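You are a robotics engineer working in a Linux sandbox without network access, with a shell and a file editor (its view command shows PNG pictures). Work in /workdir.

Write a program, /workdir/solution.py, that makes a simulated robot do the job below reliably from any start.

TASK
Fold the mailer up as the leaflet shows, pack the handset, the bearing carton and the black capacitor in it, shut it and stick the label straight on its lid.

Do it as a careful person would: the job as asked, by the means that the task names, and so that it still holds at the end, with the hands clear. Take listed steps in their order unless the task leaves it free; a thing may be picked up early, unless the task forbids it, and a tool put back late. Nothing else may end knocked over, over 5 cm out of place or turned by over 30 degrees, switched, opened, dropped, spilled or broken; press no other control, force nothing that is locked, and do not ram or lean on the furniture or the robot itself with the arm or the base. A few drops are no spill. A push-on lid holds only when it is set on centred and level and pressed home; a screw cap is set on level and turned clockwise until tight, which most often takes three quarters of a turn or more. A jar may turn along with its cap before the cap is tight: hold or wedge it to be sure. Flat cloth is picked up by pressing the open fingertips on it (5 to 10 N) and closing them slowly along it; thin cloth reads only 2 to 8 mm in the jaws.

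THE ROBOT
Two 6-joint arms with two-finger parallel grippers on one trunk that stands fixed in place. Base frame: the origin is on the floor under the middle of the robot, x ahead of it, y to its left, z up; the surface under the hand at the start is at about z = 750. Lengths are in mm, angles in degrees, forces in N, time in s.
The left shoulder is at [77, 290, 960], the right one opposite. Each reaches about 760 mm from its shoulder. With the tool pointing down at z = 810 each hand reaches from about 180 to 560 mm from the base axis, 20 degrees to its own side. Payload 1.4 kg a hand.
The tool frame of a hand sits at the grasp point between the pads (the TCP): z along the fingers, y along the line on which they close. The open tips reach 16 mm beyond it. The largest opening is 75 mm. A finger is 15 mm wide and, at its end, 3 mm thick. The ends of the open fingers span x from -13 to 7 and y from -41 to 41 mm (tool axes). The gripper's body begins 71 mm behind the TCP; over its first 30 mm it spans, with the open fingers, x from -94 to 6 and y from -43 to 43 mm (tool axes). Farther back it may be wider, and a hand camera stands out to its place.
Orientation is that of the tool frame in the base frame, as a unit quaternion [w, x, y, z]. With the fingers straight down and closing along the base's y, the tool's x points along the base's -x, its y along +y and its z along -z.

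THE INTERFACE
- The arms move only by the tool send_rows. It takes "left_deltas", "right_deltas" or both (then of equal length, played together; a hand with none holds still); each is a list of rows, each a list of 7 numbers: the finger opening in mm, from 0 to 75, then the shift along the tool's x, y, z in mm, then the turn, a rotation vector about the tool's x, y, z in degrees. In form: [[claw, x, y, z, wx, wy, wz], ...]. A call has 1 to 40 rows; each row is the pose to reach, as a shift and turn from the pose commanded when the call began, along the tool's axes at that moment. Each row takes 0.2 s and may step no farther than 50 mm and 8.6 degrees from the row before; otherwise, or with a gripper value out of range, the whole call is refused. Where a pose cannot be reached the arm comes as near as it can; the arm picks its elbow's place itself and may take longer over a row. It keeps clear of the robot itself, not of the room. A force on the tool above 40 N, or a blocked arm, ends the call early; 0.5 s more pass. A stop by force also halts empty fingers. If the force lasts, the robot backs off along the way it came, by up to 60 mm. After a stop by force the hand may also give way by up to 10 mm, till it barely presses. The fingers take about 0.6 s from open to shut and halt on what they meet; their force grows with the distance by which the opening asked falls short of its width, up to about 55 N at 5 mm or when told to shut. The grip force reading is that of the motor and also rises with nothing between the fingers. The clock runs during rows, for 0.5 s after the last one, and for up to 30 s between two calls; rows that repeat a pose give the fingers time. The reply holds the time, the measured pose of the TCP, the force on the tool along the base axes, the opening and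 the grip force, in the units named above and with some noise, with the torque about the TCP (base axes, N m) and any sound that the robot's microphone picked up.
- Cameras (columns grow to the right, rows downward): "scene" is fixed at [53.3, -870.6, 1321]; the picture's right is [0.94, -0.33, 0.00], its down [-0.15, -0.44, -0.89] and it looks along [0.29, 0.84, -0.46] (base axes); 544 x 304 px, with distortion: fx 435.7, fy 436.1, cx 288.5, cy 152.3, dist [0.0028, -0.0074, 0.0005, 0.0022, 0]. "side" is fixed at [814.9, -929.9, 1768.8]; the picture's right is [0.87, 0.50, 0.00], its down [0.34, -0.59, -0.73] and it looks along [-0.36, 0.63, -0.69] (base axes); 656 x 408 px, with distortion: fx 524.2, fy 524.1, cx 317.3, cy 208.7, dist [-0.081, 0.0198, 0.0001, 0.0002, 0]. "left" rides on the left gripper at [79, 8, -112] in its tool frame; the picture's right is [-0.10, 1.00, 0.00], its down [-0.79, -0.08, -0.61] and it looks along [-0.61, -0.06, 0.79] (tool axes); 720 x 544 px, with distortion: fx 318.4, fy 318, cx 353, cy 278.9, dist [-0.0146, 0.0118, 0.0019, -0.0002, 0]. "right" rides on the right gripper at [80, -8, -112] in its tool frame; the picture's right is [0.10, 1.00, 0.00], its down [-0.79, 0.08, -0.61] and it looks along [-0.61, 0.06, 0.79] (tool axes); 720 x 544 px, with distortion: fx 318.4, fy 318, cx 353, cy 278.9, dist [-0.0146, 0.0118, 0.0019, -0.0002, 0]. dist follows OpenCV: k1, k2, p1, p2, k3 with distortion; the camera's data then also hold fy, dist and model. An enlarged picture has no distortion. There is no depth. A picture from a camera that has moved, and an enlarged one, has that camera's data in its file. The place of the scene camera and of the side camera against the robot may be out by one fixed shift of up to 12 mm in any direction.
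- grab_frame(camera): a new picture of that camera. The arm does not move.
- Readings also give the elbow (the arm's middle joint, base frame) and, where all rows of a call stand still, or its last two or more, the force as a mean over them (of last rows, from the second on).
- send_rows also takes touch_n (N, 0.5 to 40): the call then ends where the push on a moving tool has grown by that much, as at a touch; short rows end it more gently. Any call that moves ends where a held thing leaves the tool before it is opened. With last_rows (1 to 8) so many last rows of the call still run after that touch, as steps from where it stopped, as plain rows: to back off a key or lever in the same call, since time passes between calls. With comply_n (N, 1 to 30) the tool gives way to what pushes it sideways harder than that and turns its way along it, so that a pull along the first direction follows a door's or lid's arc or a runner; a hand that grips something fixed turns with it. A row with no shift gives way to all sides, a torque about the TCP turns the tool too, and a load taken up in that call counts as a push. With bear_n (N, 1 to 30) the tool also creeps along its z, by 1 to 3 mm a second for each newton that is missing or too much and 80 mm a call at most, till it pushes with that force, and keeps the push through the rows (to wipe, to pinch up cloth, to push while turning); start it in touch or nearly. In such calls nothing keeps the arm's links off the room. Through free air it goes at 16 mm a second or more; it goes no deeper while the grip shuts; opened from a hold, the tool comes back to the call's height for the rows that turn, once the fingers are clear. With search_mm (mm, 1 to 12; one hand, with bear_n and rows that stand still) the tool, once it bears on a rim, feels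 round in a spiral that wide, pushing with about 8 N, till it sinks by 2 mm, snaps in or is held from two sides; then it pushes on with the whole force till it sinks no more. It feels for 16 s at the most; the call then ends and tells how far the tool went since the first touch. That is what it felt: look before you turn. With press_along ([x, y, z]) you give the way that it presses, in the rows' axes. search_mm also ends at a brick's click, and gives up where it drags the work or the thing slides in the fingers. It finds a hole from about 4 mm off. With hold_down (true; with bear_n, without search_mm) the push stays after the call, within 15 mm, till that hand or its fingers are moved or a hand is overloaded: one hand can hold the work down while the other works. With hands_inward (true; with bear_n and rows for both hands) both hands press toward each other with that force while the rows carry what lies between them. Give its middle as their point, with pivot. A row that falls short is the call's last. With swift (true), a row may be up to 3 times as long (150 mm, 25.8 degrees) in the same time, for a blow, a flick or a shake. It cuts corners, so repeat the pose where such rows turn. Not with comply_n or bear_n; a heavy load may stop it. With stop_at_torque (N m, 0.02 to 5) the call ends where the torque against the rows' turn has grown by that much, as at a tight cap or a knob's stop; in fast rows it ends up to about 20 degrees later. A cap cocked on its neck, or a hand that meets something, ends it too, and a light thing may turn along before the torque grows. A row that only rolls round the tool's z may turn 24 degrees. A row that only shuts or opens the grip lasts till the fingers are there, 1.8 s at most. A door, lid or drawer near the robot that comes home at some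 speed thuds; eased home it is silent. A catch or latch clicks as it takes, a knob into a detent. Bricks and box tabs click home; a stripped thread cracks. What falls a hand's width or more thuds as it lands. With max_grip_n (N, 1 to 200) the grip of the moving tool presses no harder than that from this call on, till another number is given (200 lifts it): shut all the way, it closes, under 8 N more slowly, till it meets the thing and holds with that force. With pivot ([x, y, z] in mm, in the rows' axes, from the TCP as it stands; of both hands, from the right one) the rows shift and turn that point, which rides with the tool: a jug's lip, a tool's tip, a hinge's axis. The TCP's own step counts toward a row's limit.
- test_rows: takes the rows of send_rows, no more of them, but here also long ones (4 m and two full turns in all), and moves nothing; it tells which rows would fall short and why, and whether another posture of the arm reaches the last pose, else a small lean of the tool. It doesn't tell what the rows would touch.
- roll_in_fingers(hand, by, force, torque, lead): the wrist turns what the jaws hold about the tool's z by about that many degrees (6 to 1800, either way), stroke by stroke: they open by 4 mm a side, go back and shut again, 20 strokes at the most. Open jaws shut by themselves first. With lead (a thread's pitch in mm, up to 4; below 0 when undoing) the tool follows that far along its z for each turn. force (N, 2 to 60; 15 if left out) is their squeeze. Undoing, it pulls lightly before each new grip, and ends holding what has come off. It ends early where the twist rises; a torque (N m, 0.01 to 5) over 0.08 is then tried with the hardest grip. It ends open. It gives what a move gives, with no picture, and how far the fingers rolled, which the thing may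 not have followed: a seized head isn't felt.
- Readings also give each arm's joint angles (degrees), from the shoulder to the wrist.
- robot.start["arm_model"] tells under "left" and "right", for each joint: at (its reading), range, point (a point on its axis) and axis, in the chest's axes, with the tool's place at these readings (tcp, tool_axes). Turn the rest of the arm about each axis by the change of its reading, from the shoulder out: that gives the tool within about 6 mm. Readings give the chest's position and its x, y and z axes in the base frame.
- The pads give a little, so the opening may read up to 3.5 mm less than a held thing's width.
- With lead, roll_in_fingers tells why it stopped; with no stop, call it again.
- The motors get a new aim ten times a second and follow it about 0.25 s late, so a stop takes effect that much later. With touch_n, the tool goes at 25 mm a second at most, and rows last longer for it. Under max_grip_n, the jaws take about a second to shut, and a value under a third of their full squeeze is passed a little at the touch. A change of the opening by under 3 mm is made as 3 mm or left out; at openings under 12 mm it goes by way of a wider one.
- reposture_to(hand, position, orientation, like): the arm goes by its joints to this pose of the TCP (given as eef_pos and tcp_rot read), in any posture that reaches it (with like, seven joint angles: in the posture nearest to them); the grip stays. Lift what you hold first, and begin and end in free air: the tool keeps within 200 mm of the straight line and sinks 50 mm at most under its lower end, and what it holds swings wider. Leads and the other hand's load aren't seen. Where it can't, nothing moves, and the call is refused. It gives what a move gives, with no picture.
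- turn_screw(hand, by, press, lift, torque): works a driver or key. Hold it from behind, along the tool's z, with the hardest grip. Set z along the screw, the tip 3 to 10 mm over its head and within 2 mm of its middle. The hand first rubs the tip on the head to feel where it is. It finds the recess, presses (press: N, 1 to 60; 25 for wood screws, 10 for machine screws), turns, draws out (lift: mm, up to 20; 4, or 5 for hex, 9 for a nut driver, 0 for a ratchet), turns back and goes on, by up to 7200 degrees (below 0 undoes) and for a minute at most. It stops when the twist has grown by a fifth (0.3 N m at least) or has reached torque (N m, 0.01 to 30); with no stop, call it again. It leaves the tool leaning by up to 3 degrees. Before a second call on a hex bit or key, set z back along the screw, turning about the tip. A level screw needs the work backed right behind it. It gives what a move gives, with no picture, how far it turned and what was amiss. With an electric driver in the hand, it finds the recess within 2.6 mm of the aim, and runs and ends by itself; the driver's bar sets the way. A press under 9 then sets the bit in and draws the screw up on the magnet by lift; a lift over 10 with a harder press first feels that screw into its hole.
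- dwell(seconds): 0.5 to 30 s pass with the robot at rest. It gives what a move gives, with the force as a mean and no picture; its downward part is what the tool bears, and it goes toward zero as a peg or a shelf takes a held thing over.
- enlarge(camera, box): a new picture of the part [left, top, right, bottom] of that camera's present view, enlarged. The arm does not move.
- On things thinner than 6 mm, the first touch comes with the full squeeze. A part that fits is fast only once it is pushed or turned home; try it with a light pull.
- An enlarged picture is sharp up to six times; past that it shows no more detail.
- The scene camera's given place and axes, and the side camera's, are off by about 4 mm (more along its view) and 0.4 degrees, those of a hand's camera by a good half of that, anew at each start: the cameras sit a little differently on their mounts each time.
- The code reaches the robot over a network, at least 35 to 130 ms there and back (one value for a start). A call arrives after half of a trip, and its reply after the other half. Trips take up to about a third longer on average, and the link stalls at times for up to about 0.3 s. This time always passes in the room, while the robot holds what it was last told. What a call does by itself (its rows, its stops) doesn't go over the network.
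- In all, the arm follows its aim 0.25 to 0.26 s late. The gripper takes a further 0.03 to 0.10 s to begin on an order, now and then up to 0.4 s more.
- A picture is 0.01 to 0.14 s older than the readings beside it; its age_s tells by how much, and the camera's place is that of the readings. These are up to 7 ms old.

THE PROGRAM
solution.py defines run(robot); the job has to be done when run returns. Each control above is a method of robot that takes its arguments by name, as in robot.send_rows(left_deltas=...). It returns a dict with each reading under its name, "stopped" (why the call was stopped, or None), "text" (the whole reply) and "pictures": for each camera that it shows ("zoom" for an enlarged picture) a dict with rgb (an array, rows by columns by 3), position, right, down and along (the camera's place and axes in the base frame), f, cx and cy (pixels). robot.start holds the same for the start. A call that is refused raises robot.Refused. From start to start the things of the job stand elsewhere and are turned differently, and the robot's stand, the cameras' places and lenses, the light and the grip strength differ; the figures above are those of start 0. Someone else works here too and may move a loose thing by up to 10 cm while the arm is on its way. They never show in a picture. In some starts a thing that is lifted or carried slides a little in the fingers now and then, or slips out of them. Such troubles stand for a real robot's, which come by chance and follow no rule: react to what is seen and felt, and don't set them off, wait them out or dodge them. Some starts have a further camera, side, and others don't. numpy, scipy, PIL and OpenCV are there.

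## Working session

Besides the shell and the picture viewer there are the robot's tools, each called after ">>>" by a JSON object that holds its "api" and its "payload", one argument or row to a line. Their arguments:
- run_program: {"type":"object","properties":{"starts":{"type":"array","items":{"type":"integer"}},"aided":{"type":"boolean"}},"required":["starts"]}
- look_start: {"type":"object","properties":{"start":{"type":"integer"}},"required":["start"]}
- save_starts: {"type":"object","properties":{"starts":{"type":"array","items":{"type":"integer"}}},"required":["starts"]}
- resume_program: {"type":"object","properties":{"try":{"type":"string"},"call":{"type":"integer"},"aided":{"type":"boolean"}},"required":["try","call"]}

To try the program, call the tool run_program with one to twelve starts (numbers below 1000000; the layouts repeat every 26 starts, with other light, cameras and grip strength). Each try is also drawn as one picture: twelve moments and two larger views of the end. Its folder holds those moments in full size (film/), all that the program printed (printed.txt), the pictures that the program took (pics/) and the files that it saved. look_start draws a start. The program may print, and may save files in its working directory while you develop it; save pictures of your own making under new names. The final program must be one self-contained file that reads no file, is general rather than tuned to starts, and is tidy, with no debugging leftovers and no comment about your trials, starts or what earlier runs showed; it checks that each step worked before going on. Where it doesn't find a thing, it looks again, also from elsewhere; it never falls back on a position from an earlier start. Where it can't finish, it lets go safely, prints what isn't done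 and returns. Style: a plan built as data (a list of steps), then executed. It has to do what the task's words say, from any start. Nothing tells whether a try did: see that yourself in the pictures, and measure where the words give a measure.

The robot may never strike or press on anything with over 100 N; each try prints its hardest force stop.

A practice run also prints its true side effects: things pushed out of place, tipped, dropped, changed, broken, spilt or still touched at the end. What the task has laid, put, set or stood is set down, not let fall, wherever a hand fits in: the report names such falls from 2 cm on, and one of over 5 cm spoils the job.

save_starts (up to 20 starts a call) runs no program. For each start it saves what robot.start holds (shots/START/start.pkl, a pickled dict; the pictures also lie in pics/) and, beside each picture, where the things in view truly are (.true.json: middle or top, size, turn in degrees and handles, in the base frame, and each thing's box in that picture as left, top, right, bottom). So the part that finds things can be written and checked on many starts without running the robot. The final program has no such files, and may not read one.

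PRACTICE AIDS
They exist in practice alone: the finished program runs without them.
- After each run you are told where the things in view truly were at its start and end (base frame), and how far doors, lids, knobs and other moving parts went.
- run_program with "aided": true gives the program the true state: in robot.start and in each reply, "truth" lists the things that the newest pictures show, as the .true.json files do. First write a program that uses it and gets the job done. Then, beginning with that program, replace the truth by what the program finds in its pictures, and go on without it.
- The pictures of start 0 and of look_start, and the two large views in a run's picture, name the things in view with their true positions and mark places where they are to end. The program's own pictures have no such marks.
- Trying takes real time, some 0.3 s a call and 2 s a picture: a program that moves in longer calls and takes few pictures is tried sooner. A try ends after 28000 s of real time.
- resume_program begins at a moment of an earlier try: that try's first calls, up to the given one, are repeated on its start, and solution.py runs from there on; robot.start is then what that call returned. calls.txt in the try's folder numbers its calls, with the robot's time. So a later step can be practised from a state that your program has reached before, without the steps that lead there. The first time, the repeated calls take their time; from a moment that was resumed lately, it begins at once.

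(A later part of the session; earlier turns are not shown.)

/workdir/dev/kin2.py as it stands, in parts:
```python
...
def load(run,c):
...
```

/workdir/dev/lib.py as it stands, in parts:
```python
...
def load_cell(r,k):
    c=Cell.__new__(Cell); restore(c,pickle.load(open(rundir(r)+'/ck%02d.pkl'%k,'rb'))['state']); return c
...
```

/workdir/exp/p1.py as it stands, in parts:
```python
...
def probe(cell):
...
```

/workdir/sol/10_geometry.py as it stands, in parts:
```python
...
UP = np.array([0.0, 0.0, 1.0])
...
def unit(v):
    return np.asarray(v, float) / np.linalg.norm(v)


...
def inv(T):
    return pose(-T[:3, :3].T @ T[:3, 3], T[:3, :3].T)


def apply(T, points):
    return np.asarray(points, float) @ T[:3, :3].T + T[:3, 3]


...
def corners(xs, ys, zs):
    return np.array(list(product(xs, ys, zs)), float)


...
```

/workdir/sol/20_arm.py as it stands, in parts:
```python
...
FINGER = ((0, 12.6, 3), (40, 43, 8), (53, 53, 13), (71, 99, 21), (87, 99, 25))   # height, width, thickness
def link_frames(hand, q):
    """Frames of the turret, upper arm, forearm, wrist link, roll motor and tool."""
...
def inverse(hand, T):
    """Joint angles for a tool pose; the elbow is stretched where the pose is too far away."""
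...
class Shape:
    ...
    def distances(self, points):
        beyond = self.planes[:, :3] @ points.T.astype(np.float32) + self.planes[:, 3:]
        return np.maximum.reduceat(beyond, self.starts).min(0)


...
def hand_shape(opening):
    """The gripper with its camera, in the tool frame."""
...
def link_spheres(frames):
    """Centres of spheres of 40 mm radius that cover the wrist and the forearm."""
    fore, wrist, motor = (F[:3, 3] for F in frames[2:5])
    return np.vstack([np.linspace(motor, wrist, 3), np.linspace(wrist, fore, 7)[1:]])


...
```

```bash
cd /workdir && cat exp/p1.py; cat dev/lib.py; cat mk.py; cat sol/40_vision.py
```

```text
import re
def probe(cell):
    rng=np.random.default_rng(0); out=[]
    L,R=cell.arms['left'],cell.arms['right']
    for a in (L,R): a.errors[:]=0
    cell.travel('right',at((330,-330,1000),aim(0,10,0)),0)
    for rot,op in ((aim(-10,20,-90),0),(aim(-70,35,20),0),(aim(0,10,0),60)):
        cell.travel('left',at((330,20,930),rot),op)
        n=0
        while n<70:
            Rr=aim(rng.uniform(0,130),rng.uniform(0,55),rng.uniform(-180,180))
            d=unit((rng.uniform(-1,.5),-1,rng.uniform(-.3,.4))); c=np.array((330,20,930))+rng.uniform((-60,-10,-30),(60,10,90))
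            Ts=[at(c+d*s,Rr) for s in np.linspace(200,-28,39)]
            if min(joint_margin(inverse('right',T)) for T in Ts)<4: continue
            n+=1
            rows=[[0.,*map(float,D[:3,3]),*map(float,turn_vector(D[:3,:3]))] for T in Ts for D in [inv(R.command)@T]]
            t=cell.robot.test_rows(right_deltas=rows)['text']
            out.append((L.joints.copy(),L.command.copy(),op,Ts,t))
    pickle.dump(out,open('probe.pkl','wb'))
    print([o[-1][:200] for o in out[:5]])
PLAN[10:]=[('probe',probe)]
import glob,pickle,json,sys,time
for f in sorted(glob.glob('/workdir/sol/*.py')): exec(compile(open(f).read(),f,'exec'))
np.set_printoptions(precision=2,suppress=True,linewidth=200)
def things(s):
    T={}
    for f in glob.glob(f'/workdir/shots/{s}/pics/*.true.json'):
        for t in json.load(open(f))['things']: T[t['name']]=t
    return T
def start(s): return pickle.load(open(f'/workdir/shots/{s}/start.pkl','rb'))
def rpose(r,h):
    w,x,y,z=r[h+'_tcp_rot']; return pose(r[h+'_eef_pos'],Rotation.from_quat([x,y,z,w]).as_matrix())
def overlay(v,m,path=None):
    im=(v.rgb[:,:,::-1]*(0.6+0.4*v.clear[...,None])).clip(0,255).astype(np.uint8).copy()
    pts,px,n,pan,bk=expected_edges(v,m)
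    for u,b in zip(px,bk): cv2.circle(im,(int(round(u[0]*4)),int(round(u[1]*4))),4,(255,0,0) if b else (0,0,255),-1,8,2)
    if path: cv2.imwrite(path,im)
    return im
exec(open('/workdir/dev/harness.py').read().split('def run(robot)')[0].replace('Cell.view=spy_view',''))
np.set_printoptions(precision=1,suppress=True,linewidth=200)
def rundir(r): return glob.glob('/workdir/runs/%s*'%r)[0]
def load_cell(r,k):
    c=Cell.__new__(Cell); restore(c,pickle.load(open(rundir(r)+'/ck%02d.pkl'%k,'rb'))['state']); return c
def load_view(r,n):
    d=pickle.load(open(rundir(r)+'/v%04d.pkl'%n,'rb')); v=View(d['pic'],d['camera'],(1,.2) if d['name'] in HANDS else (1,.08))
    v.clear=np.unpackbits(d['clear'])[:v.clear.size].reshape(v.clear.shape); c=Cell.__new__(Cell); restore(c,d['state']); v.name=d['name']; v.raw=d['pic']['rgb']
    class R: truth=d['truth']
    c.robot=R; return v,c
def view_numbers(r): return sorted(int(f[-8:-4]) for f in glob.glob(rundir(r)+'/v*.pkl'))
def sheet(ims,cols,W,path='/workdir/dev/m.png'):
    ims=[cv2.resize(i,(W,int(i.shape[0]*W/i.shape[1])),interpolation=cv2.INTER_AREA) for i in ims]; rows=[]
    for i in range(0,len(ims),cols):
        r=ims[i:i+cols]; H=max(a.shape[0] for a in r)
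        rows.append(np.hstack([np.pad(a,((0,H-a.shape[0]),(0,0),(0,0))) for a in r]+[np.zeros((H,W,3),np.uint8)]*(cols-len(r))))
    cv2.imwrite(path,np.vstack(rows))
def label_im(im,t):
    im=np.ascontiguousarray(im); cv2.putText(im,t,(4,24),0,.8,(0,0,255),2); return im
"""mk.py [final] [stop=K] [from=RUN:K] [extra.py ...] -> solution.py"""
import sys,glob,pickle
a=sys.argv[1:]; out='\n\n'.join(open(f).read() for f in sorted(glob.glob('/workdir/sol/*.py')))
if 'final' not in a:
    o=dict(x.split('=') for x in a if '=' in x); R=None
    if 'from' in o:
        r,k=o['from'].split(':'); R=(r,int(k)); f=glob.glob('/workdir/runs/%s_*/ck%02d.pkl'%R)[0]
        print('resume try',f.split('/')[-2],'call',pickle.load(open(f,'rb'))['n'])
    out+=open('/workdir/dev/harness.py').read()+'\nRESUME=%r\nSTOP=%s\n'%(R,o.get('stop'))
    for x in a:
        if x.endswith('.py'): out+=open(x).read()
compile(out,'s','exec'); open('/workdir/solution.py','w').write(out)
# ---------------------------------------------------------------------------- pictures

BOARD_TINT = np.array([-0.29, 0.07])    # log(red / green), log(green / blue)
MAP_X, MAP_Y = (60, 900), (-620, 620)


def camera_pose(picture):
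    axes = np.array([picture['right'], picture['down'], picture['along']]).T
    return pose(picture['position'], Rotation.from_matrix(axes).as_matrix())


class View:
    """A picture, its camera, and which pixels show card, board, white, blue and black."""

    def __init__(self, picture, camera=None, doubt=(1.0, 0.2)):
        self.camera = camera_pose(picture) if camera is None else camera
        self.doubt = doubt
        self.focal = np.array([picture['f'], picture.get('fy', picture['f'])])
        self.centre = np.array([picture['cx'], picture['cy']])
        self.lens = picture.get('dist', np.zeros(5))
        self.rgb = cv2.GaussianBlur(picture['rgb'].astype(np.float32), (0, 0), 0.7)
        self.size = np.array(self.rgb.shape[1::-1])
        self.clear = np.ones(self.rgb.shape[:2], np.uint8)
        logs = np.log(self.rgb + 4)
        tint = logs[..., :2] - logs[..., 1:]
        bright = self.rgb[..., 1]
        green = (tint[..., 0] < -0.18) & (abs(tint[..., 1] - BOARD_TINT[1]) < 0.17) & (bright > 50)
        level = 108.0
        if green.mean() > 0.02:
            tint -= np.median(tint[green], axis=0) - BOARD_TINT
            level = np.median(bright[green])
        a, b = tint[..., 0], tint[..., 1]
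        self.card = (a + b > 0.22) & (a > 0) & (bright > 0.4 * level)
        self.board = (a < -0.15) & (abs(b - BOARD_TINT[1]) < 0.2) & (bright > 0.35 * level)
        self.white = (abs(a) < 0.13) & (abs(a + b) < 0.2) & (bright > 1.35 * level)
        self.blue = b < -0.2
        self.thing = ~self.board & ~self.card
        self.dark = (bright < 0.8 * level) & self.thing & ~self.blue

    def project(self, points):
        """Pixels of points in the base frame; far off the picture for what is out of sight."""
        local = apply(inv(self.camera), points)
        x, y = (local[..., :2] / np.maximum(local[..., 2:], 5)).clip(-2, 2).T
        k1, k2, p1, p2 = self.lens[:4]
        r2 = x * x + y * y
        radial = 1 + k1 * r2 + k2 * r2 * r2
        bent = np.array([x * radial + 2 * p1 * x * y + p2 * (r2 + 2 * x * x),
                         y * radial + p1 * (r2 + 2 * y * y) + 2 * p2 * x * y]).T
        return bent * self.focal + self.centre

    def sample(self, image, pixels):
        return map_coordinates(image, [pixels[..., 1], pixels[..., 0]], order=1, output=np.float32)

    def sees(self, points):
        return self.sample(self.clear, self.project(points)) > 0.99

    def hide(self, solids):
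        """Leave out what these convex solids cover."""
        for solid in solids:
            if apply(inv(self.camera), solid)[:, 2].min() > 12:
                hull = cv2.convexHull(self.project(solid).round().astype(np.int32))
                cv2.fillConvexPoly(self.clear, hull, 0)
                cv2.polylines(self.clear, [hull], True, 0, 5)

    def plan(self, image, z, step):
        """An image laid onto a level plane; rows run along x and columns along y."""
        xs, ys = np.arange(*MAP_X, step), np.arange(*MAP_Y, step)
        grid = np.stack([*np.meshgrid(xs, ys, indexing='ij'), np.full((len(xs), len(ys)), z)], -1)
        pixels = self.project(grid.reshape(-1, 3)).reshape(len(xs), len(ys), 2).astype(np.float32)
        return cv2.remap(image.astype(np.float32) * self.clear, pixels, None, cv2.INTER_LINEAR)


def find_blank(views, yaws, step=5):
    """The rough place of the flat blank, from matching its shape to what looks like card."""
    evidence = sum(v.plan(v.card * 1.0 - v.board, BOARD_Z, step) for v in views).clip(-1, 1)
    half = 330 // step
    best = (-np.inf, None)
    for yaw in yaws:
        shape = np.zeros((2 * half + 1, 2 * half + 1), np.uint8)
        for outline in OUTLINES.values():
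            cells = (outline @ rz(yaw).T)[:, 1::-1] / step + half
            cv2.fillPoly(shape, [cells.round().astype(np.int32)], 1)
        template = 2.0 * shape - cv2.dilate(shape, np.ones((9, 9)))
        scores = cv2.filter2D(evidence, -1, template.astype(np.float32), borderType=cv2.BORDER_CONSTANT) / shape.sum()
        i, j = np.unravel_index(scores.argmax(), scores.shape)
        if scores[i, j] > best[0]:
            best = (scores[i, j], lying(MAP_X[0] + i * step, MAP_Y[0] + j * step, yaw))
    return best[1] if best[0] > 0.2 else None


def expected_edges(view, mailer):
    """The mailer's edges that a view should show: points, pixels, outward normals, panel, card behind."""
    eye = view.camera[:3, 3]
    points, beyond, panels = [], [], []
    for k, (name, T) in enumerate(mailer.poses.items()):
        local, outward = panel_edges(name)
        facing = unit(apply(inv(T), eye) - local.mean(0))[2]
        if abs(facing) > 0.1:
            local = local + UP * np.sign(facing) * CARD / 2
            points.append(apply(T, local))
            beyond.append(apply(T, local + 3.5 * outward))
            panels.append(np.full(len(local), k))
    points, beyond, panels = np.vstack(points), np.vstack(beyond), np.concatenate(panels)
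    keep = view.sees(points)
    points, beyond, panels = points[keep], beyond[keep], panels[keep]
    index = np.arange(len(points))
    faces = np.array([T[:3, 2] for T in mailer.poses.values()])
    shares = mailer.hits(eye, points)
    shares[panels, index] = np.inf
    behind = mailer.hits(eye, beyond)
    backed = np.isfinite(behind.min(0))
    alike = abs((faces[behind.argmin(0)] * faces[panels]).sum(1)) > 0.9
    keep = (shares.min(0) > 0.992) & ~(backed & alike)
    pixels = view.project(points)
    along = view.project(points + np.cross(beyond - points, faces[panels]) / 3.5) - pixels
    normals = along[:, ::-1] * (1, -1) / (np.linalg.norm(along, axis=1)[:, None] + 1e-9)
    normals *= np.sign(((view.project(beyond) - pixels) * normals).sum(1))[:, None]
    return [part[keep] for part in (points, pixels, normals, panels, backed)]


def edge_strengths(view, pixels, normals, backed, offsets):
    """How much each spot along each normal looks like the edge of a panel."""
    spots = pixels[:, None] + offsets[None, :, None] * normals[:, None]
    ahead = normals[:, None] * 0.75
    jump = [view.sample(view.rgb[..., c], spots + ahead) - view.sample(view.rgb[..., c], spots - ahead) for c in range(3)]
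    inner = view.sample(view.card, spots - 4 * ahead) > 0.5
    outer = view.sample(view.card, spots + 4 * ahead) > 0.5
    clear = view.sample(view.clear, spots + 4 * ahead) > 0.99
    return np.linalg.norm(jump, axis=0) * (inner & clear & (outer == backed[:, None]))


def fit_mailer(views, mailer, floor_doubt, angle_doubt, radii=(12, 8, 5, 3, 3)):
    """Fit the mailer and the cameras to the edges in the views.

    floor_doubt is (shift x, y, z, turn x, y, z); angle_doubt names the creases that may have moved.
    Returns the mailer, what doubt is left for each of those creases, and the share of edges found.
    """
    names = list(angle_doubt)
    doubt = np.r_[floor_doubt, [angle_doubt[n] for n in names], np.repeat([v.doubt for v in views], 3, axis=1).ravel()]
    moves = np.array([[n in lineage(panel) for n in names] for panel in PANELS], float)
    total = np.zeros(len(doubt))
    for radius in radii:
        rows, misses, weights = [], [], []
        for k, view in enumerate(views):
            points, pixels, normals, panels, backed = expected_edges(view, mailer)
            offsets = np.arange(-radius, radius + 0.1, 0.5)
            strength = edge_strengths(view, pixels, normals, backed, offsets)
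            peak = (np.minimum(strength, 40 + 0.2 * strength) * (1 - 0.4 * (offsets / radius) ** 2)).argmax(1)
            peak = peak.clip(1, len(offsets) - 2)
            before, top, after = (strength[np.arange(len(peak)), peak + d] for d in (-1, 0, 1))
            misses.append(offsets[peak] + (0.25 * (before - after) / np.minimum(before - 2 * top + after, -1e-3)).clip(-0.5, 0.5))
            weights.append((top > 9) * np.where(backed, 0.5, 1.0))
            pull = np.array([((view.project(points + d) - pixels) * normals).sum(1) for d in np.eye(3)]).T
            twist = lambda centre: np.radians(np.cross(points - centre, pull))
            row = np.zeros((len(points), len(doubt)))
            row[:, :6] = np.c_[pull, twist(mailer.floor[:3, 3])]
            for i, name in enumerate(names):
                centre, axis = mailer.hinge(name)
                row[:, 6 + i] = twist(centre) @ axis * moves[panels, i]
            first = 6 + len(names) + 6 * k
            row[:, first:first + 6] = -np.c_[pull, twist(view.camera[:3, 3])]
            rows.append(row)
        rows, misses, weights = np.vstack(rows), np.concatenate(misses), np.concatenate(weights)
        step = np.zeros(len(doubt))
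        for scale in np.geomspace(radius, radius / 5, 6):
            weighted = rows.T * weights / (1 + ((rows @ step - misses) / scale) ** 2) / max(1, radius / 4) ** 2
            certainty = weighted @ rows + np.diag(doubt ** -2.0)
            step = np.linalg.solve(certainty, weighted @ misses - total / doubt ** 2)
        total += step
        mailer = mailer.moved(pose(step[:3]) @ about(mailer.floor[:3, 3], turn(step[3:6])))
        mailer = mailer.folded({n: mailer.angles[n] + d for n, d in zip(names, step[6:])})
        for view, d in zip(views, step[6 + len(names):].reshape(-1, 6)):
            view.camera = pose(d[:3]) @ about(view.camera[:3, 3], turn(d[3:])) @ view.camera
    found = (weights > 0) & (abs(rows @ step - misses) < 1.5)
    left = np.sqrt(np.diag(np.linalg.inv(certainty)))[6:]
    return mailer, dict(zip(names, left)), found.sum() / max(len(found), 100)


def silhouette_score(view, mailer, step=4):
    """Pixels of card less pixels of other things that the mailer would cover."""
    cover = np.zeros(view.clear[::step, ::step].shape, np.uint8)
    pixels = view.project(np.vstack([apply(T, OUTLINES[name]) for name, T in mailer.poses.items()]))
    ends = np.cumsum([len(outline) for outline in OUTLINES.values()])
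    for polygon in np.split((pixels * 8 / step).astype(np.int32), ends[:-1]):
        cv2.fillPoly(cover, [polygon], 1, shift=3)
    card, clear = view.card[::step, ::step], view.clear[::step, ::step]
    size = (np.linalg.norm(view.camera[:3, 3] - mailer.floor[:3, 3]) / view.focal[0]) ** 2
    return size * np.sum((2.0 * card - 1)[(cover & clear) > 0])


def track_mailer(views, mailer, floor_doubt, angle_doubt):
    """Fit the mailer roughly by its silhouette and then finely by its edges."""
    names = list(angle_doubt)
    doubt = np.r_[floor_doubt, [angle_doubt[n] for n in names]]
    loose = np.flatnonzero(doubt > 1)

    def changed(values):
        step = np.zeros(len(doubt))
        step[loose] = values
        moved = mailer.moved(pose(step[:3]) @ about(mailer.floor[:3, 3], turn(step[3:6])))
        return moved.folded({n: mailer.angles[n] + d for n, d in zip(names, step[6:])})

    def score(values):
        guess = changed(values)
        return sum(silhouette_score(view, guess) for view in views) - 2 * np.sum((values / doubt[loose]) ** 2)

    rough = changed(climb(score, np.zeros(len(loose)), doubt[loose], 3)[0])
    return fit_mailer(views, rough, floor_doubt, angle_doubt)


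def fingertip_shift(views, arm):
    """How far the camera sits from its nominal mount, by where it shows the open fingertips."""
    view = views[0]
    brightest = np.max([v.rgb[..., 1] for v in views], axis=0)
    tips = np.array([(5, -arm.width / 2 - 1.9, 16), (5, arm.width / 2 + 1.9, 16)])
    expect = lambda shift: view.project(apply(view.camera @ inv(pose(shift) @ arm.mount), tips))
    seen = []
    for u, v in expect(np.zeros(3)).round().astype(int):
        window = brightest[v - 25:v + 25, u - 25:u + 25]
        ground = np.median(window[:8])
        dark = ((ground - window) / (ground - 40)).clip(0, 1)
        dark[dark < 0.25] = 0
        widths = dark.sum(1)
        row = np.argmax(widths > 2.5)
        if ground < 130 or row == 0:
            return None
        below = dark[row + 1:row + 4].sum(0)
        seen.append((u - 25 + below @ np.arange(50) / below.sum(),
                     v - 25 + row - (widths[row] - 2.5) / (widths[row] - widths[row - 1])))
    fit = least_squares(lambda shift: (expect(shift) - seen).ravel(), np.zeros(3))
    return fit.x if abs(fit.fun).max() < 1.2 and abs(fit.x).max() < 9 else None


ARM_DOUBT = np.array([1, 1, 1, 3, 3, 3, 10, 10, 10, 0.7, 0.7, 2.5, 2.5, 2.5, 0.25, 0.25, 0.25])


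def calibrate(arms, sightings, shifts, blank):
    """Fit the arms' errors and the blank's place to where the hand cameras saw themselves."""
    sightings = [(arms[hand], q, sag(hand, q), seen) for hand, q, seen in sightings]

    def misfit(x):
        floor = lying(*x[:3])
        out = [x[3:] / np.tile(ARM_DOUBT, 2)]
        for arm, errors in zip(arms.values(), x[3:].reshape(2, -1)):
            arm.errors = errors
            if shifts.get(arm.hand) is not None:
                out.append((errors[11:14] - shifts[arm.hand]) / 0.4)
        for arm, q, bend, seen in sightings:
            e = arm.errors
            camera = arm.foot() @ forward(arm.hand, q + e[:6] + bend) @ pose(e[11:14]) @ arm.mount
            off = inv(camera @ pose(rotation=turn(e[14:]))) @ floor @ seen
            out += [off[:3, 3] / 0.8, np.degrees((off - off.T)[[2, 0, 1], [1, 2, 0]]) / 2 / 0.15]
        return np.concatenate(out)

    start = np.r_[blank[:2, 3], yaw_of(blank), arms['left'].errors, arms['right'].errors]
    x = least_squares(misfit, start, loss='soft_l1', f_scale=2, max_nfev=25).x
    return lying(*x[:3]), np.median(abs(misfit(x)[34:]))


ITEMS = {'handset': ((88, 36, 17), 'white'), 'bearing carton': ((44, 44, 17), 'blue'),
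         'black capacitor': ((55, 30, 18), 'dark')}
LABEL, LABEL_Z = 100.0, BOARD_Z + 75
FEEDER = ((-27, 93), (-59, 59), (-75, -0.5))    # as seen from the label's middle
BOARD_DEPTH = 440


def solid_of(size, T):
    """The corners of a block that stands on this pose."""
    return apply(T, corners((-size[0] / 2, size[0] / 2), (-size[1] / 2, size[1] / 2), (0, size[2])))


def match_block(views, colour, size, T):
    """How well the outline of a block parts its colour from the rest, from 0 to 1."""
    scores = []
    for view in views:
        hull = cv2.convexHull(view.project(solid_of(size, T)).astype(np.float32))[:, 0]
        sides = np.roll(hull, -1, 0) - hull
        lengths = np.linalg.norm(sides, axis=1) + 1e-6
        outward = sides[:, ::-1] * (1, -1) / lengths[:, None]
        spots = hull[:, None, None] + np.linspace(0.1, 0.9, 9)[:, None, None] * sides[:, None, None]
        across = np.array([0.7, 1.5, 3, 5])[:, None] * outward[:, None, None]
        image = getattr(view, colour)
        clear = view.sample(view.clear, spots + across) * view.sample(view.clear, spots - across)
        contrast = (view.sample(image, spots - across) - view.sample(image, spots + across)) * clear
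        scores.append([(contrast.mean((1, 2)) @ lengths) / lengths.sum(), (clear.mean((1, 2)) @ lengths) / lengths.sum()])
    contrast, seen = np.sum(scores, axis=0)
    return contrast / max(seen, 0.8)


def find_block(views, colour, size, z, allowed, step=2):
    """The pose of a block of one colour that stands at height z, and how well it matches."""
    outline = 'thing' if size[2] else colour
    seen = np.maximum(sum(v.plan(v.clear, z + 0.7 * size[2], step) for v in views), 1)
    shape, tone = (sum(v.plan(getattr(v, kind), z + 0.7 * size[2], step) for v in views) / seen for kind in (outline, colour))
    mask = cv2.morphologyEx((shape > 0.6).astype(np.uint8), cv2.MORPH_OPEN, np.ones((2, 2)))
    best = (None, 0.0)
    for image in (mask, cv2.morphologyEx((tone > 0.4).astype(np.uint8), cv2.MORPH_CLOSE, np.ones((5, 5)))):
        for contour in cv2.findContours(image, cv2.RETR_EXTERNAL, cv2.CHAIN_APPROX_SIMPLE)[0]:
            (column, row), _, _ = cv2.minAreaRect(contour)
            x, y = MAP_X[0] + row * step, MAP_Y[0] + column * step
            if not (0.4 < cv2.contourArea(contour) * step ** 2 / (size[0] * size[1]) < 2.5 and allowed(x, y)):
                continue
            if tone[cv2.drawContours(np.zeros_like(image), [contour], 0, 1, -1) > 0].mean() > 0.3:
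                place = lambda p: pose((p[0], p[1], z), rz(p[2]))
                score = lambda p: match_block(views, outline, size, place(p))
                found, value = climb(score, max(((x, y, yaw) for yaw in range(-90, 90, 10)), key=score), (4, 4, 6), 5)
                if value > best[1]:
                    best = (place(found), value)
    return best


def find_board_edge(views, y):
    """The x of the board's near edge around y."""
    found = []
    for view in views:
        board, clear = view.plan(view.board, BOARD_Z, 1.5), view.plan(view.clear & ~view.card, BOARD_Z, 1.5)
        columns = slice(int((y - 300 - MAP_Y[0]) / 1.5), int((y + 300 - MAP_Y[0]) / 1.5))
        board, clear = board[:, columns], clear[:, columns]
        rise = cv2.filter2D(board, -1, np.r_[-np.ones(6), 0, np.ones(6)][:, None]) / 6
        rise *= cv2.erode(clear, np.ones((13, 1))) > 0.99
        rise *= np.cumsum(board, axis=0) < 8
        found += [row for row, value in zip(rise.argmax(0), rise.max(0)) if value > 0.8]
    return MAP_X[0] + 1.5 * (np.median(found) + 0.5) if len(found) > 40 else None
```

```bash
cd /workdir && ls exp runs/030_start4; cat runs/030_start4/printed.txt | tail -30
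```

```text
exp:
e1.py
e10.py
e11.py
e12.py
e13.py
e2.py
e3.py
e4.py
e5.py
e6.py
e7.py
e8.py
e9.py
p1.py
s1.py

runs/030_start4:
calls.txt
ck11.pkl
film
film.png
log.pkl
pics
printed.txt
probe.pkl
solution.py
== 10 probe (call 210)
['right hand would fall short: row 16, 17, 18, 19, 20, 21, 22, 23, 24, 25, 26, 27, 28, 29, 30, 31, 32, 33, 34, 35, 36, 37, 38, 39 (row 16: the arm would meet the other arm; short by 4.0 mm and 0.0 degre', 'right hand would fall short: row 5, 6, 7, 8, 9, 10, 11, 12, 13, 14, 15, 16, 17, 18, 19, 20, 21, 22, 23, 24, 25, 26, 27, 28, 29, 30, 31, 32, 33, 34, 35, 36, 37, 38, 39 (row 5: the arm would meet the ot', 'right hand would fall short: row 7, 8, 9, 10, 11, 12, 13, 14, 15, 16, 17, 18, 19, 20, 21, 22, 23, 24, 25, 26, 27, 28, 29, 30, 31, 32, 33, 34, 35, 36, 37, 38, 39 (row 7: the arm would meet the other ar', 'every row is in reach', 'right hand would fall short: row 25, 26, 27, 28, 29, 30, 31, 32, 33, 34, 35, 36, 37, 38, 39 (row 25: the arm would meet the other arm; short by 4.0 mm and 0.0 degrees; no clear posture reaches the las']
   [428 t258 real 92 cpu 2] M [442.4  -2.9 762.6] yaw 5.4 front 29/? back 86/? lid 3/?
```

```bash
cd /workdir && cat > dev/probe.py <<'E'
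exec(open('/workdir/dev/lib.py').read())
import re
P=pickle.load(open('runs/030_start4/probe.pkl','rb'))
c=load_cell('030',11)
L,R=c.arms['left'],c.arms['right']
res=[]
for qL,cmd,op,Ts,t in P:
    m=re.search(r'\(row (\d+): ([^;]*)',t)
    k=int(m.group(1))-1 if m else None
    why=m.group(2) if m else ''
    L.joints=qL; L.opening=op
    sag0=sag
    def room(T):
        fr=link_frames('right',inverse('right',T)); sh=hand_shape(0)
        fl=link_frames('left',inverse('left',cmd))
        cl=np.vstack([apply(fl[-1],hand_shape(op).cloud)]+[corners((-23,23),(-23,23),(-23,23))+x for x in link_spheres(fl)])
        d=sh.distances(apply(inv(T),cl)); i=d.argmin()
        d2=np.linalg.norm(cl[:,None]-link_spheres(fr),axis=2).min()-40
        return d[i],d2,apply(inv(cmd),cl[i]),apply(inv(T),cl[i])
    if k is not None:
        r=room(Ts[k]); res.append((op,k,why,r))
    else:
        rr=[room(T) for T in Ts]; r=min(rr,key=lambda r:r[0]); res.append((op,None,'',r))
for op,k,why,r in res:
    print(op,k,why[-14:],'%.0f %.0f'%r[:2],r[2].round(),r[3].round())
E
python3 dev/probe.py | sort -k1,1n -k6,6n | awk 'NR%2==0' | head -110; python3 -c "
import pickle
P=pickle.load(open('/workdir/runs/030_start4/probe.pkl','rb'));print(P[0][-1][150:])"
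```

```text
0 None  -12 70 [-68. -50. -77.] [  78.  -10. -108.]
0 None  -14 45 [-94. -50. -94.] [  84.   -8. -115.]
0 None  -17 4 [-95. -50. -68.] [ -33.    8. -125.]
0 None  -7 76 [-59. -50. -86.] [-13.  -8. -45.]
0 None  -12 40 [-95. -32. -77.] [ -6. -10. -84.]
0 35  the other arm -26 -5 [-95. -50. -68.] [ -43.    4. -129.]
0 33  the other arm -18 39 [ -67.   14. -104.] [  81.   -2. -113.]
0 31  the other arm -16 2 [-95. -23. -59.] [ -52.    2. -117.]
0 18  the other arm -15 17 [-59. -50. -68.] [-68.   8. -86.]
0 22  the other arm -15 42 [-95. -50. -95.] [-74. -16. -86.]
0 25  the other arm -15 19 [-95. -23. -59.] [-49.  24. -86.]
0 27  the other arm -15 12 [-68. -23. -59.] [-78.  -9. -86.]
0 28  the other arm -15 46 [-95. -50. -95.] [-17.  30. -86.]
0 38  the other arm -15 9 [-41. -14. -59.] [-79. -19. -86.]
0 19  the other arm -14 33 [-95. -50. -68.] [-68.   4. -85.]
0 25  the other arm -14 30 [-95. -23. -77.] [-30.  29. -85.]
0 30  the other arm -14 29 [ -58.  -22. -122.] [  84.   -8. -110.]
0 35  the other arm -14 37 [ -95.  -32. -104.] [-31.  23. -87.]
0 None  -15 11 [ -14.  -14. -113.] [  84.    0. -108.]
0 20  the other arm -13 36 [-95. -50. -68.] [-72.  19. -88.]
0 30  the other arm -13 29 [-41. -50. -68.] [-25. -32. -84.]
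0 35  the other arm -13 9 [-86.  -5. -59.] [-30.  25. -84.]
0 9  the other arm -13 14 [-94.  14. -58.] [-79.  12. -84.]
0 25  the other arm -12 40 [-85.   4. -50.] [ -8.  34. -84.]
0 28  the other arm -12 36 [ -94.    5. -104.] [  87.    8. -118.]
0 34  the other arm -12 -12 [-59.  13. -41.] [-11.  34. -88.]
0 38  the other arm -12 3 [ -76.  -13. -149.] [  80.   -3. -105.]
0 18  the other arm -11 32 [ -58.  -32. -148.] [  82.   11. -119.]
0 22  the other arm -11 2 [-32. -50. -68.] [-73.  35. -87.]
0 26  the other arm -11 31 [-32. -50. -68.] [-31. -35. -85.]
0 23  the other arm -10 47 [ -59.  -50. -104.] [-84. -11. -89.]
0 37  the other arm -10 17 [-23. -50. -68.] [-71. -15. -91.]
0 0  the other arm -9 47 [ -94.  -50. -104.] [-83. -35. -80.]
0 25  the other arm -9 57 [ -94.    5. -104.] [-16.  37. -80.]
0 30  the other arm -9 50 [ -86.  -50. -104.] [-56. -37. -84.]
0 37  the other arm -7 53 [-32. -50. -86.] [-40.   8. -64.]
0 28  the other arm -6 62 [-67.  50. -68.] [-14. -11. -47.]
0 8  the other arm -6 32 [-94. -50. -76.] [-53. -40. -85.]
0 26  the other arm -5 69 [-94.  50. -68.] [-20.  -9. -50.]
0 36  the other arm -5 59 [ -23.  -50. -104.] [-23. -41. -77.]
0 None  -3 83 [ -5. -50. -68.] [-14.  -3. -21.]
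0 14  the other arm -3 46 [-94. -50. -76.] [  38.    7. -115.]
0 37  the other arm -3 55 [ -41.  -50. -104.] [-27.   3. -32.]
0 17  the other arm -2 49 [-94.  22. -94.] [-7. -2. -9.]
0 16  the other arm -1 73 [ -94.   -4. -104.] [  1.  43. -72.]
0 24  the other arm 1 60 [ -59.  -50. -104.] [-56. -16. -40.]
0 7  the other arm 1 75 [ -94.   22. -104.] [-95. -12. -56.]
0 12  the other arm 2 59 [ -76.  -13. -194.] [-96. -34. -81.]
0 17  the other arm 3 41 [-32.  -5. -14.] [-102.  -25.  -58.]
0 8  the other arm 3 61 [ -76.  -13. -194.] [-97. -49. -96.]
0 None  -11 37 [-95.   4. -59.] [ -8.  35. -89.]
0 None  -2 64 [  4. -50. -68.] [  4. -44. -80.]
0 None  -4 63 [   4.  -50. -104.] [-24.   7. -33.]
0 None  11 58 [  4. -50. -68.] [-46. -57. -87.]
0 24  the other arm 5 70 [ -86.  -50. -104.] [-11. -51. -66.]
0 14  the other arm 7 74 [ -94.  -22. -104.] [-52. -50. -64.]
0 25  the other arm 8 38 [  4. -50. -68.] [-45. -54. -85.]
0 7  the other arm 9 77 [ -58.   32. -148.] [-139.   31.  -63.]
0 0  the other arm 11 81 [ -76.   14. -149.] [-146.   -8.  -66.]
0 12  the other arm 11 85 [ -94.  -50. -104.] [-47. -17. -17.]
0 2  the other arm 12 71 [ -76.  -13. -194.] [-106.  -49.  -78.]
0 0  the other arm 15 58 [ -94.  -50. -104.] [-109.  -24.  -42.]
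0 11  the other arm 16 96 [ -94.   50. -104.] [-79.  33. -39.]
0 0  the other arm 19 94 [ -40.   32. -176.] [-181.   44.  -74.]
0 7  the other arm 20 66 [ -94.  -50. -104.] [  9.  66. -94.]
0 5  the other arm 23 75 [-94. -50. -94.] [  2.  69. -55.]
0 7  the other arm 26 57 [ -94.  -50. -104.] [-63. -42. -32.]
0 12  the other arm 31 87 [-94.  50. -68.] [ 3. 35. 12.]
0 0  the other arm 32 87 [ -94.   50. -104.] [-99.  50. -38.]
0 3  the other arm 34 106 [ -76.   14. -194.] [-100.   68.  -37.]
60 27  the other arm -16 37 [ 104.  -14. -122.] [  78.    0. -111.]
60 19  the other arm -15 50 [   4.  -50. -104.] [-71.  30. -86.]
60 27  the other arm -15 32 [-68. -50. -68.] [-76. -16. -86.]
60 24  the other arm -14 30 [  4. -32. -94.] [-70.  26. -87.]
60 27  the other arm -14 38 [-32. -50. -86.] [-80.   2. -87.]
60 32  the other arm -14 37 [  86.  -23. -122.] [-24.  32. -87.]
60 28  the other arm -12 35 [ -5. -50. -95.] [-41.  32. -89.]
60 33  the other arm -11 49 [ -95.  -50. -104.] [-49.  35. -84.]
60 30  the other arm -9 54 [ -41.  -50. -104.] [ -3.  32. -88.]
60 26  the other arm -8 52 [-23. -50. -95.] [ -2.  35. -86.]
60 29  the other arm -7 52 [-32. -50. -68.] [-34.   8. -44.]
60 21  the other arm -6 46 [  4. -50. -94.] [-22.  40. -86.]
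60 35  the other arm -6 42 [ 103.   22. -122.] [ -6.  17. -64.]
60 15  the other arm -5 59 [ 103.  -14. -130.] [-87.  11. -66.]
60 27  the other arm -5 65 [   4.  -50. -104.] [-51. -13. -60.]
60 29  the other arm -4 59 [   4.  -50. -104.] [-23.  -6. -41.]
60 13  the other arm -2 53 [  4. -59. -68.] [-89. -10. -69.]
60 20  the other arm -1 48 [ -32.  -50. -104.] [  1.  45. -80.]
60 10  the other arm 0 58 [ -59.  -50. -104.] [-94.  37. -80.]
60 23  the other arm -0 64 [  4. -59. -68.] [-13.  -1.   9.]
60 22  the other arm 1 73 [-23. -50. -95.] [-16.   6.   2.]
60 10  the other arm 2 33 [  4. -59. -68.] [-96.  -0. -96.]
60 21  the other arm 2 54 [  4. -50. -94.] [-50.  48. -78.]
60 18  the other arm 4 49 [-59. -50. -86.] [  4.  50. -73.]
60 18  the other arm 5 79 [ -41.  -32. -167.] [-111.  -20.  -56.]
60 20  the other arm 6 87 [ -41.  -32. -167.] [-119.  -22.  -61.]
60 20  the other arm 8 62 [ -68.  -50. -104.] [-62.  54. -63.]
60 20  the other arm 9 75 [  4. -50. -94.] [ 15.  51. -68.]
60 6  the other arm 9 71 [ -41.  -32. -130.] [-132.  -16.  -61.]
60 21  the other arm 13 69 [  86.  -23. -130.] [ 11.  28. -38.]
60 None  -7 59 [  14.  -14. -113.] [-12.   7. -48.]
60 19  the other arm 15 110 [ -41.  -32. -194.] [-167.   38.  -70.]
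60 9  the other arm 16 71 [-68. -59. -68.] [-110.   61.  -76.]
60 13  the other arm 20 81 [  4. -50. -94.] [-19.  66. -52.]
60 0 e robot's body 88 211 [ -59.  -32. -194.] [-272.  111.  -39.]
 meet the other arm; short by 4.0 mm and 0.0 degrees; no clear posture reaches the last pose from here; it does with the tool turned by [12.0, 9.0, 2.0] degrees about the base axes)
```

```bash
cd /workdir && cat > dev/probe2.py <<'E'
exec(open('/workdir/dev/lib.py').read())
import re
P=pickle.load(open('runs/030_start4/probe.pkl','rb'))
D=[]
for qL,cmd,op,Ts,t in P:
    m=re.search(r'\(row (\d+): ([^;]*)',t)
    if m and 'other arm' not in m.group(2): continue
    k=int(m.group(1))-1 if m else None
    fl=link_frames('left',inverse('left',cmd))
    n=len(Ts) if k is None else k+1
    for j in range(n):
        if j>=n-2 or j%3==0:
            D.append((fl,link_frames('right',inverse('right',Ts[j])),op,1 if j==k else 0,(k is not None and j>=k-1 and k>0)))
FL=np.array([d[0] for d in D]);FR=np.array([d[1] for d in D]);OP=np.array([d[2] for d in D]);Y=np.array([d[3] for d in D]);B=np.array([d[4] for d in D])
print(len(D),Y.sum(),B.sum())
t=np.linspace(0,1,9)[:,None]
def spheres(F,x,nc):
    c=[];r=[]
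    for i in range(nc):
        p=x[5*i:5*i+5]; pts=np.array([p[0],0,p[1]])*(1-t)+np.array([p[2],0,p[3]])*t
        c.append(np.einsum('nij,kj->nki',F[:,5,:3,:3],pts)+F[:,5,None,:3,3]); r+=[p[4]]*9
    for (a,b),rr in zip(((4,3),(3,2)),x[5*nc:]):
        c.append(F[:,a,None,:3,3]*(1-t)+F[:,b,None,:3,3]*t); r+=[rr]*9
    return np.concatenate(c,1),np.array(r)
def dist(x,nc):
    a,r=spheres(FL,x,nc); b,_=spheres(FR,x,nc)
    d=np.linalg.norm(a[:,:,None]-b[:,None],axis=3)-r[:,None]-r[None]
    return d.reshape(len(d),-1).min(1)
def res(x,nc):
    d=dist(x,nc); return np.where(Y==1,np.maximum(d,0),np.minimum(d,0))
for x0 in ([-44,-70,-44,-166,50, 0,0,-30,-60,20, 40,40],[-44,-70,-44,-166,45, 0,0,-30,-60,20, 80,-112,0,-112,18, 40,40],[-44,-100,-44,-166,35, 0,0,-30,-60,20, 80,-112,70,-112,18, -70,-85,-10,-85,40, 40,40]):
    nc=(len(x0)-2)//5
    f=least_squares(res,np.array(x0,float),args=(nc,),loss='soft_l1',f_scale=2,max_nfev=40)
    r=res(f.x,nc); print(f.x.round(), 'viol',(abs(r)>1).sum(),(abs(r)>4).sum(),r.max(),r.min())
    for op in (0,60): print(op,np.sort(r[OP==op])[[0,1,2,3,4,-5,-4,-3,-2,-1]])
E
time python3 dev/probe2.py
```

```text
1987 185 356
[ -48. -166.  -52. -194.   68.   50.  -26.  -69.  -54.    5.   40.   44.] viol 156 107 49.9762307409777 -17.247244522965758
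0 [-17.2 -16.2 -16.  -15.8 -14.6  29.6  30.9  38.8  41.7  50. ]
60 [-17.2 -13.7 -11.4 -11.3  -8.8  17.3  17.5  19.2  34.2  37.2]
[ -49. -170.  -52. -196.   69.   32.   20.  -76.  -61.    4.    2. -221.   -0. -146.  -14.   40.   44.] viol 161 108 49.82891339943767 -18.809102778308223
0 [-18.8 -16.7 -16.6 -14.9 -13.9  31.1  33.1  33.1  43.   49.8]
60 [-16.6 -13.2 -10.9  -9.5  -8.5  17.1  17.3  20.8  31.6  39.7]
[ -56. -138.  -45. -166.   49.   26.   13.  -61.  -53.    4.   64.  -17.  133. -204.  -36.  -61. -184.  -41. -151.   62.   66.   43.] viol 159 95 58.37497675563082 -23.439932179233978
0 [-23.4 -20.9 -19.9 -18.8 -18.3  27.4  32.   32.6  38.8  58.4]
60 [-14.7 -14.5 -11.   -8.8  -8.6  20.4  21.2  23.6  32.2  43.7]
real	6m35.487s
user	5m47.465s
sys	0m56.654s
```

```bash
cd /workdir && cat > dev/probe3.py <<'E'
exec(open('/workdir/dev/probe2.py').read().split('t=np.linspace(0,1,9)')[0])
# direct look: distance between better guesses of the parts
def cyl(c,axis,r,l,n=12):
    axis=unit(axis); u=unit(np.cross(axis,(0.3,0.5,0.8))); v=np.cross(axis,u)
    return np.array([np.array(c)+axis*s*l+r*(u*np.cos(a)+v*np.sin(a)) for s in (-1,1) for a in np.linspace(0,2*np.pi,n,endpoint=False)])
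def parts(F,op):
    T=F[5]; out={}
    for s in (1,-1):
        cuts=[corners((5-w,5),(s*op/2,s*(op/2+t)),(16-h,)) for h,w,t in FINGER]
        out['f%d'%s]=apply(T,np.vstack(cuts[:3])); out['g%d'%s]=apply(T,np.vstack(cuts[2:]))
    out['body']=apply(T,cyl((-44,0,-86),UP,43,15)); out['mot']=apply(T,cyl((-44,0,-130),UP,30,30))
    out['cam']=apply(T,corners((65,95),(-20,20),(-97,-127)))
    out['w5']=F[4][:3,3][None]; out['w4']=F[3][:3,3][None]; out['fore']=np.array([F[3][:3,3],F[2][:3,3]])
    return out
from scipy.optimize import nnls
def dist(A,B):
    M=(A[:,None]-B[None]).reshape(-1,3); w,_=nnls(np.vstack([M.T,np.full(len(M),1e4)]),np.r_[0,0,0,1e4]); return np.linalg.norm(w@M)
rows=[]
for i in np.flatnonzero((Y==1)&B):
    a,b=parts(FL[i],OP[i]),parts(FR[i],0)
    d=sorted((dist(a[p],b[q])-30*(p[0]=='w' or p=='fore')-30*(q[0]=='w' or q=='fore'),p,q) for p in a for q in b)
    rows.append((d[0][0],OP[i],' '.join('%s-%s:%.0f'%(p,q,v) for v,p,q in d[:4])))
for r in sorted(rows)[::2]: print(r[1],r[2])
E
time python3 dev/probe3.py
```

```text
1987 185 356
0 w5-cam:-18 body-f1:0 g1-f1:0 g1-f-1:0
0 w5-cam:-12 mot-cam:0 body-cam:0 g1-g-1:2
0 w5-cam:-3 mot-cam:0 g-1-g1:0 g1-g1:0
0 g1-mot:0 g-1-g1:0 g-1-mot:0 g1-body:0
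0 f-1-body:0 body-body:0 g1-body:0 g-1-mot:0
0 body-body:0 g-1-body:0 g-1-g-1:0 body-g-1:4
0 f1-f-1:0 g1-g-1:0 g1-mot:0 body-g1:0
0 g-1-body:0 g-1-mot:0 f1-g1:0 g1-body:0
0 body-body:0 g-1-body:0 g1-g1:0 g-1-mot:0
60 g-1-f1:0 g-1-f-1:3 mot-g1:20 w5-body:20
0 g-1-body:0 g1-body:0 g-1-g1:13 body-body:14
0 body-g1:0 body-f-1:0 body-f1:0 mot-g-1:0
60 body-g1:0 body-f-1:0 f-1-f1:0 f-1-f-1:0
0 g1-g-1:0 body-g1:0 g1-g1:0 body-body:0
0 f-1-body:0 g-1-body:0 f-1-f-1:0 body-g-1:0
0 g-1-g1:0 g1-f1:0 body-body:0 g1-g-1:0
60 body-g-1:0 g-1-f1:0 g-1-g-1:0 g-1-g1:0
0 body-body:0 body-g-1:0 g-1-body:2 g-1-g-1:2
60 g-1-f-1:0 g-1-f1:0 body-f1:11 w5-g1:14
0 g-1-g1:0 g-1-f1:0 g1-g1:4 body-g1:4
60 cam-g1:0 cam-g-1:0 cam-f1:0 cam-f-1:0
0 body-g1:0 body-g-1:0 body-body:0 g-1-g-1:2
0 g1-g1:0 g-1-mot:0 g-1-body:0 g1-mot:0
0 f1-body:0 body-body:0 body-mot:0 g1-body:0
60 f-1-g-1:0 body-body:0 f-1-f-1:0 g-1-f-1:0
0 g1-g1:0 g1-body:0 g-1-g1:0 g-1-body:0
60 g-1-g1:0 f-1-f1:0 g-1-f1:0 f-1-g1:5
0 mot-cam:0 body-g1:3 w5-cam:4 body-g-1:6
60 cam-body:0 g-1-g-1:0 body-g-1:0 body-g1:9
60 body-g-1:0 g-1-g1:0 body-g1:0 g-1-g-1:0
0 body-f1:0 body-f-1:0 g1-f-1:0 g1-f1:0
60 body-body:0 f-1-g-1:0 body-g-1:0 f-1-f1:0
0 f1-g1:0 g1-body:3 g1-g1:5 f1-f1:6
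0 g-1-f1:0 body-body:0 g1-body:0 g-1-f-1:0
60 g-1-f-1:0 g-1-f1:0 body-f1:3 body-f-1:10
0 g-1-g1:0 body-body:0 body-f1:0 body-g1:0
60 cam-cam:0 g-1-body:16 g-1-g1:22 g-1-mot:39
0 body-f-1:0 g-1-f1:0 body-f1:0 g-1-f-1:0
0 g-1-body:0 body-body:2 g-1-g1:8 g1-body:16
0 mot-cam:0 body-cam:0 g1-cam:14 w5-cam:16
0 g1-g1:0 body-g1:0 g-1-g1:0 body-body:0
60 cam-g1:0 cam-g-1:0 cam-body:2 cam-f-1:19
60 mot-g-1:0 w5-g-1:1 g-1-f-1:8 g-1-f1:9
0 body-cam:0 g1-cam:0 mot-cam:2 g-1-cam:10
60 g-1-g1:0 g-1-body:4 g-1-g-1:9 body-g1:14
60 cam-g1:0 cam-body:0 cam-mot:11 cam-g-1:13
60 mot-g-1:0 body-g-1:6 mot-g1:13 g-1-g-1:14
60 g-1-f1:0 f-1-f1:5 f-1-f-1:8 g-1-f-1:9
0 g-1-g1:1 g-1-f1:4 g1-f1:11 body-body:14
0 g-1-g1:2 body-g1:9 g-1-g-1:13 g-1-body:14
60 g-1-g1:4 g-1-g-1:13 body-g1:17 g-1-body:23
60 g-1-body:5 g-1-g1:12 body-body:14 g-1-f1:18
0 f-1-g-1:5 f1-g-1:11 f-1-g1:12 f1-g1:18
0 g1-g1:7 body-cam:10 g-1-cam:14 g1-body:19
60 g-1-g1:8 g-1-g-1:20 g-1-body:20 body-g1:22
60 cam-cam:8 g-1-cam:43 g-1-g1:44 f-1-g1:47
0 w5-g1:8 w5-g-1:10 mot-g1:16 mot-g-1:17
0 cam-body:9 cam-g-1:14 g-1-g-1:17 g-1-f-1:23
0 g-1-body:10 f-1-body:15 g-1-mot:18 body-body:20
0 g1-f1:11 g-1-f1:12 g1-f-1:17 g-1-f-1:17
0 body-cam:11 g-1-g1:22 g1-g1:24 g-1-cam:25
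0 g-1-g1:12 body-g1:13 body-body:14 body-f1:16
0 body-g-1:13 body-g1:13 g1-g-1:21 mot-g1:23
0 mot-g-1:13 w5-g-1:14 w5-body:25 mot-body:25
60 g-1-f1:14 g-1-g1:19 body-body:21 f-1-f1:21
0 body-body:14 g1-body:24 g1-g1:27 body-mot:27
60 mot-g-1:16 w5-g-1:17 mot-g1:22 w5-g1:23
60 g-1-body:18 g-1-mot:31 g-1-g1:32 f-1-body:33
0 body-g-1:20 body-f-1:20 body-body:22 mot-body:30
0 g-1-body:20 body-body:27 g-1-mot:35 body-g-1:39
60 w5-g-1:21 mot-g-1:25 cam-f1:33 w5-g1:36
0 body-g1:22 mot-g1:25 body-g-1:31 g1-g1:34
0 w5-cam:23 mot-cam:28 g1-f1:37 g1-f-1:39
0 body-body:24 g-1-g-1:27 g-1-body:28 g1-body:33
0 g1-f1:27 g1-g1:32 g1-f-1:34 body-f1:37
0 g-1-g1:28 g1-g1:30 g-1-body:32 g1-body:40
60 g-1-body:29 g-1-g1:41 body-body:45 g-1-mot:46
60 body-g-1:29 body-g1:34 mot-g-1:38 mot-g1:41
60 g-1-f-1:32 w5-g-1:34 mot-body:35 mot-g-1:35
0 g1-f1:33 g1-g1:35 g1-f-1:42 body-f1:45
0 w5-g-1:33 mot-g-1:37 w5-body:44 mot-body:49
0 g-1-body:35 body-body:36 cam-g-1:44 f-1-body:47
60 g-1-g1:40 g-1-body:40 g-1-f1:41 body-body:43
0 g1-mot:41 g1-w5:42 g-1-cam:44 g1-body:45
0 g1-body:45 g-1-body:47 body-body:49 g1-g1:59
0 body-body:50 g-1-body:51 g1-body:53 g-1-g1:56
0 g-1-body:56 body-body:63 g-1-g1:67 g1-body:69
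0 g-1-body:58 body-body:60 g1-body:61 g-1-g-1:67
0 body-body:60 g1-body:67 mot-body:70 body-g1:70
real	0m2.189s
user	0m2.289s
sys	0m0.051s
```

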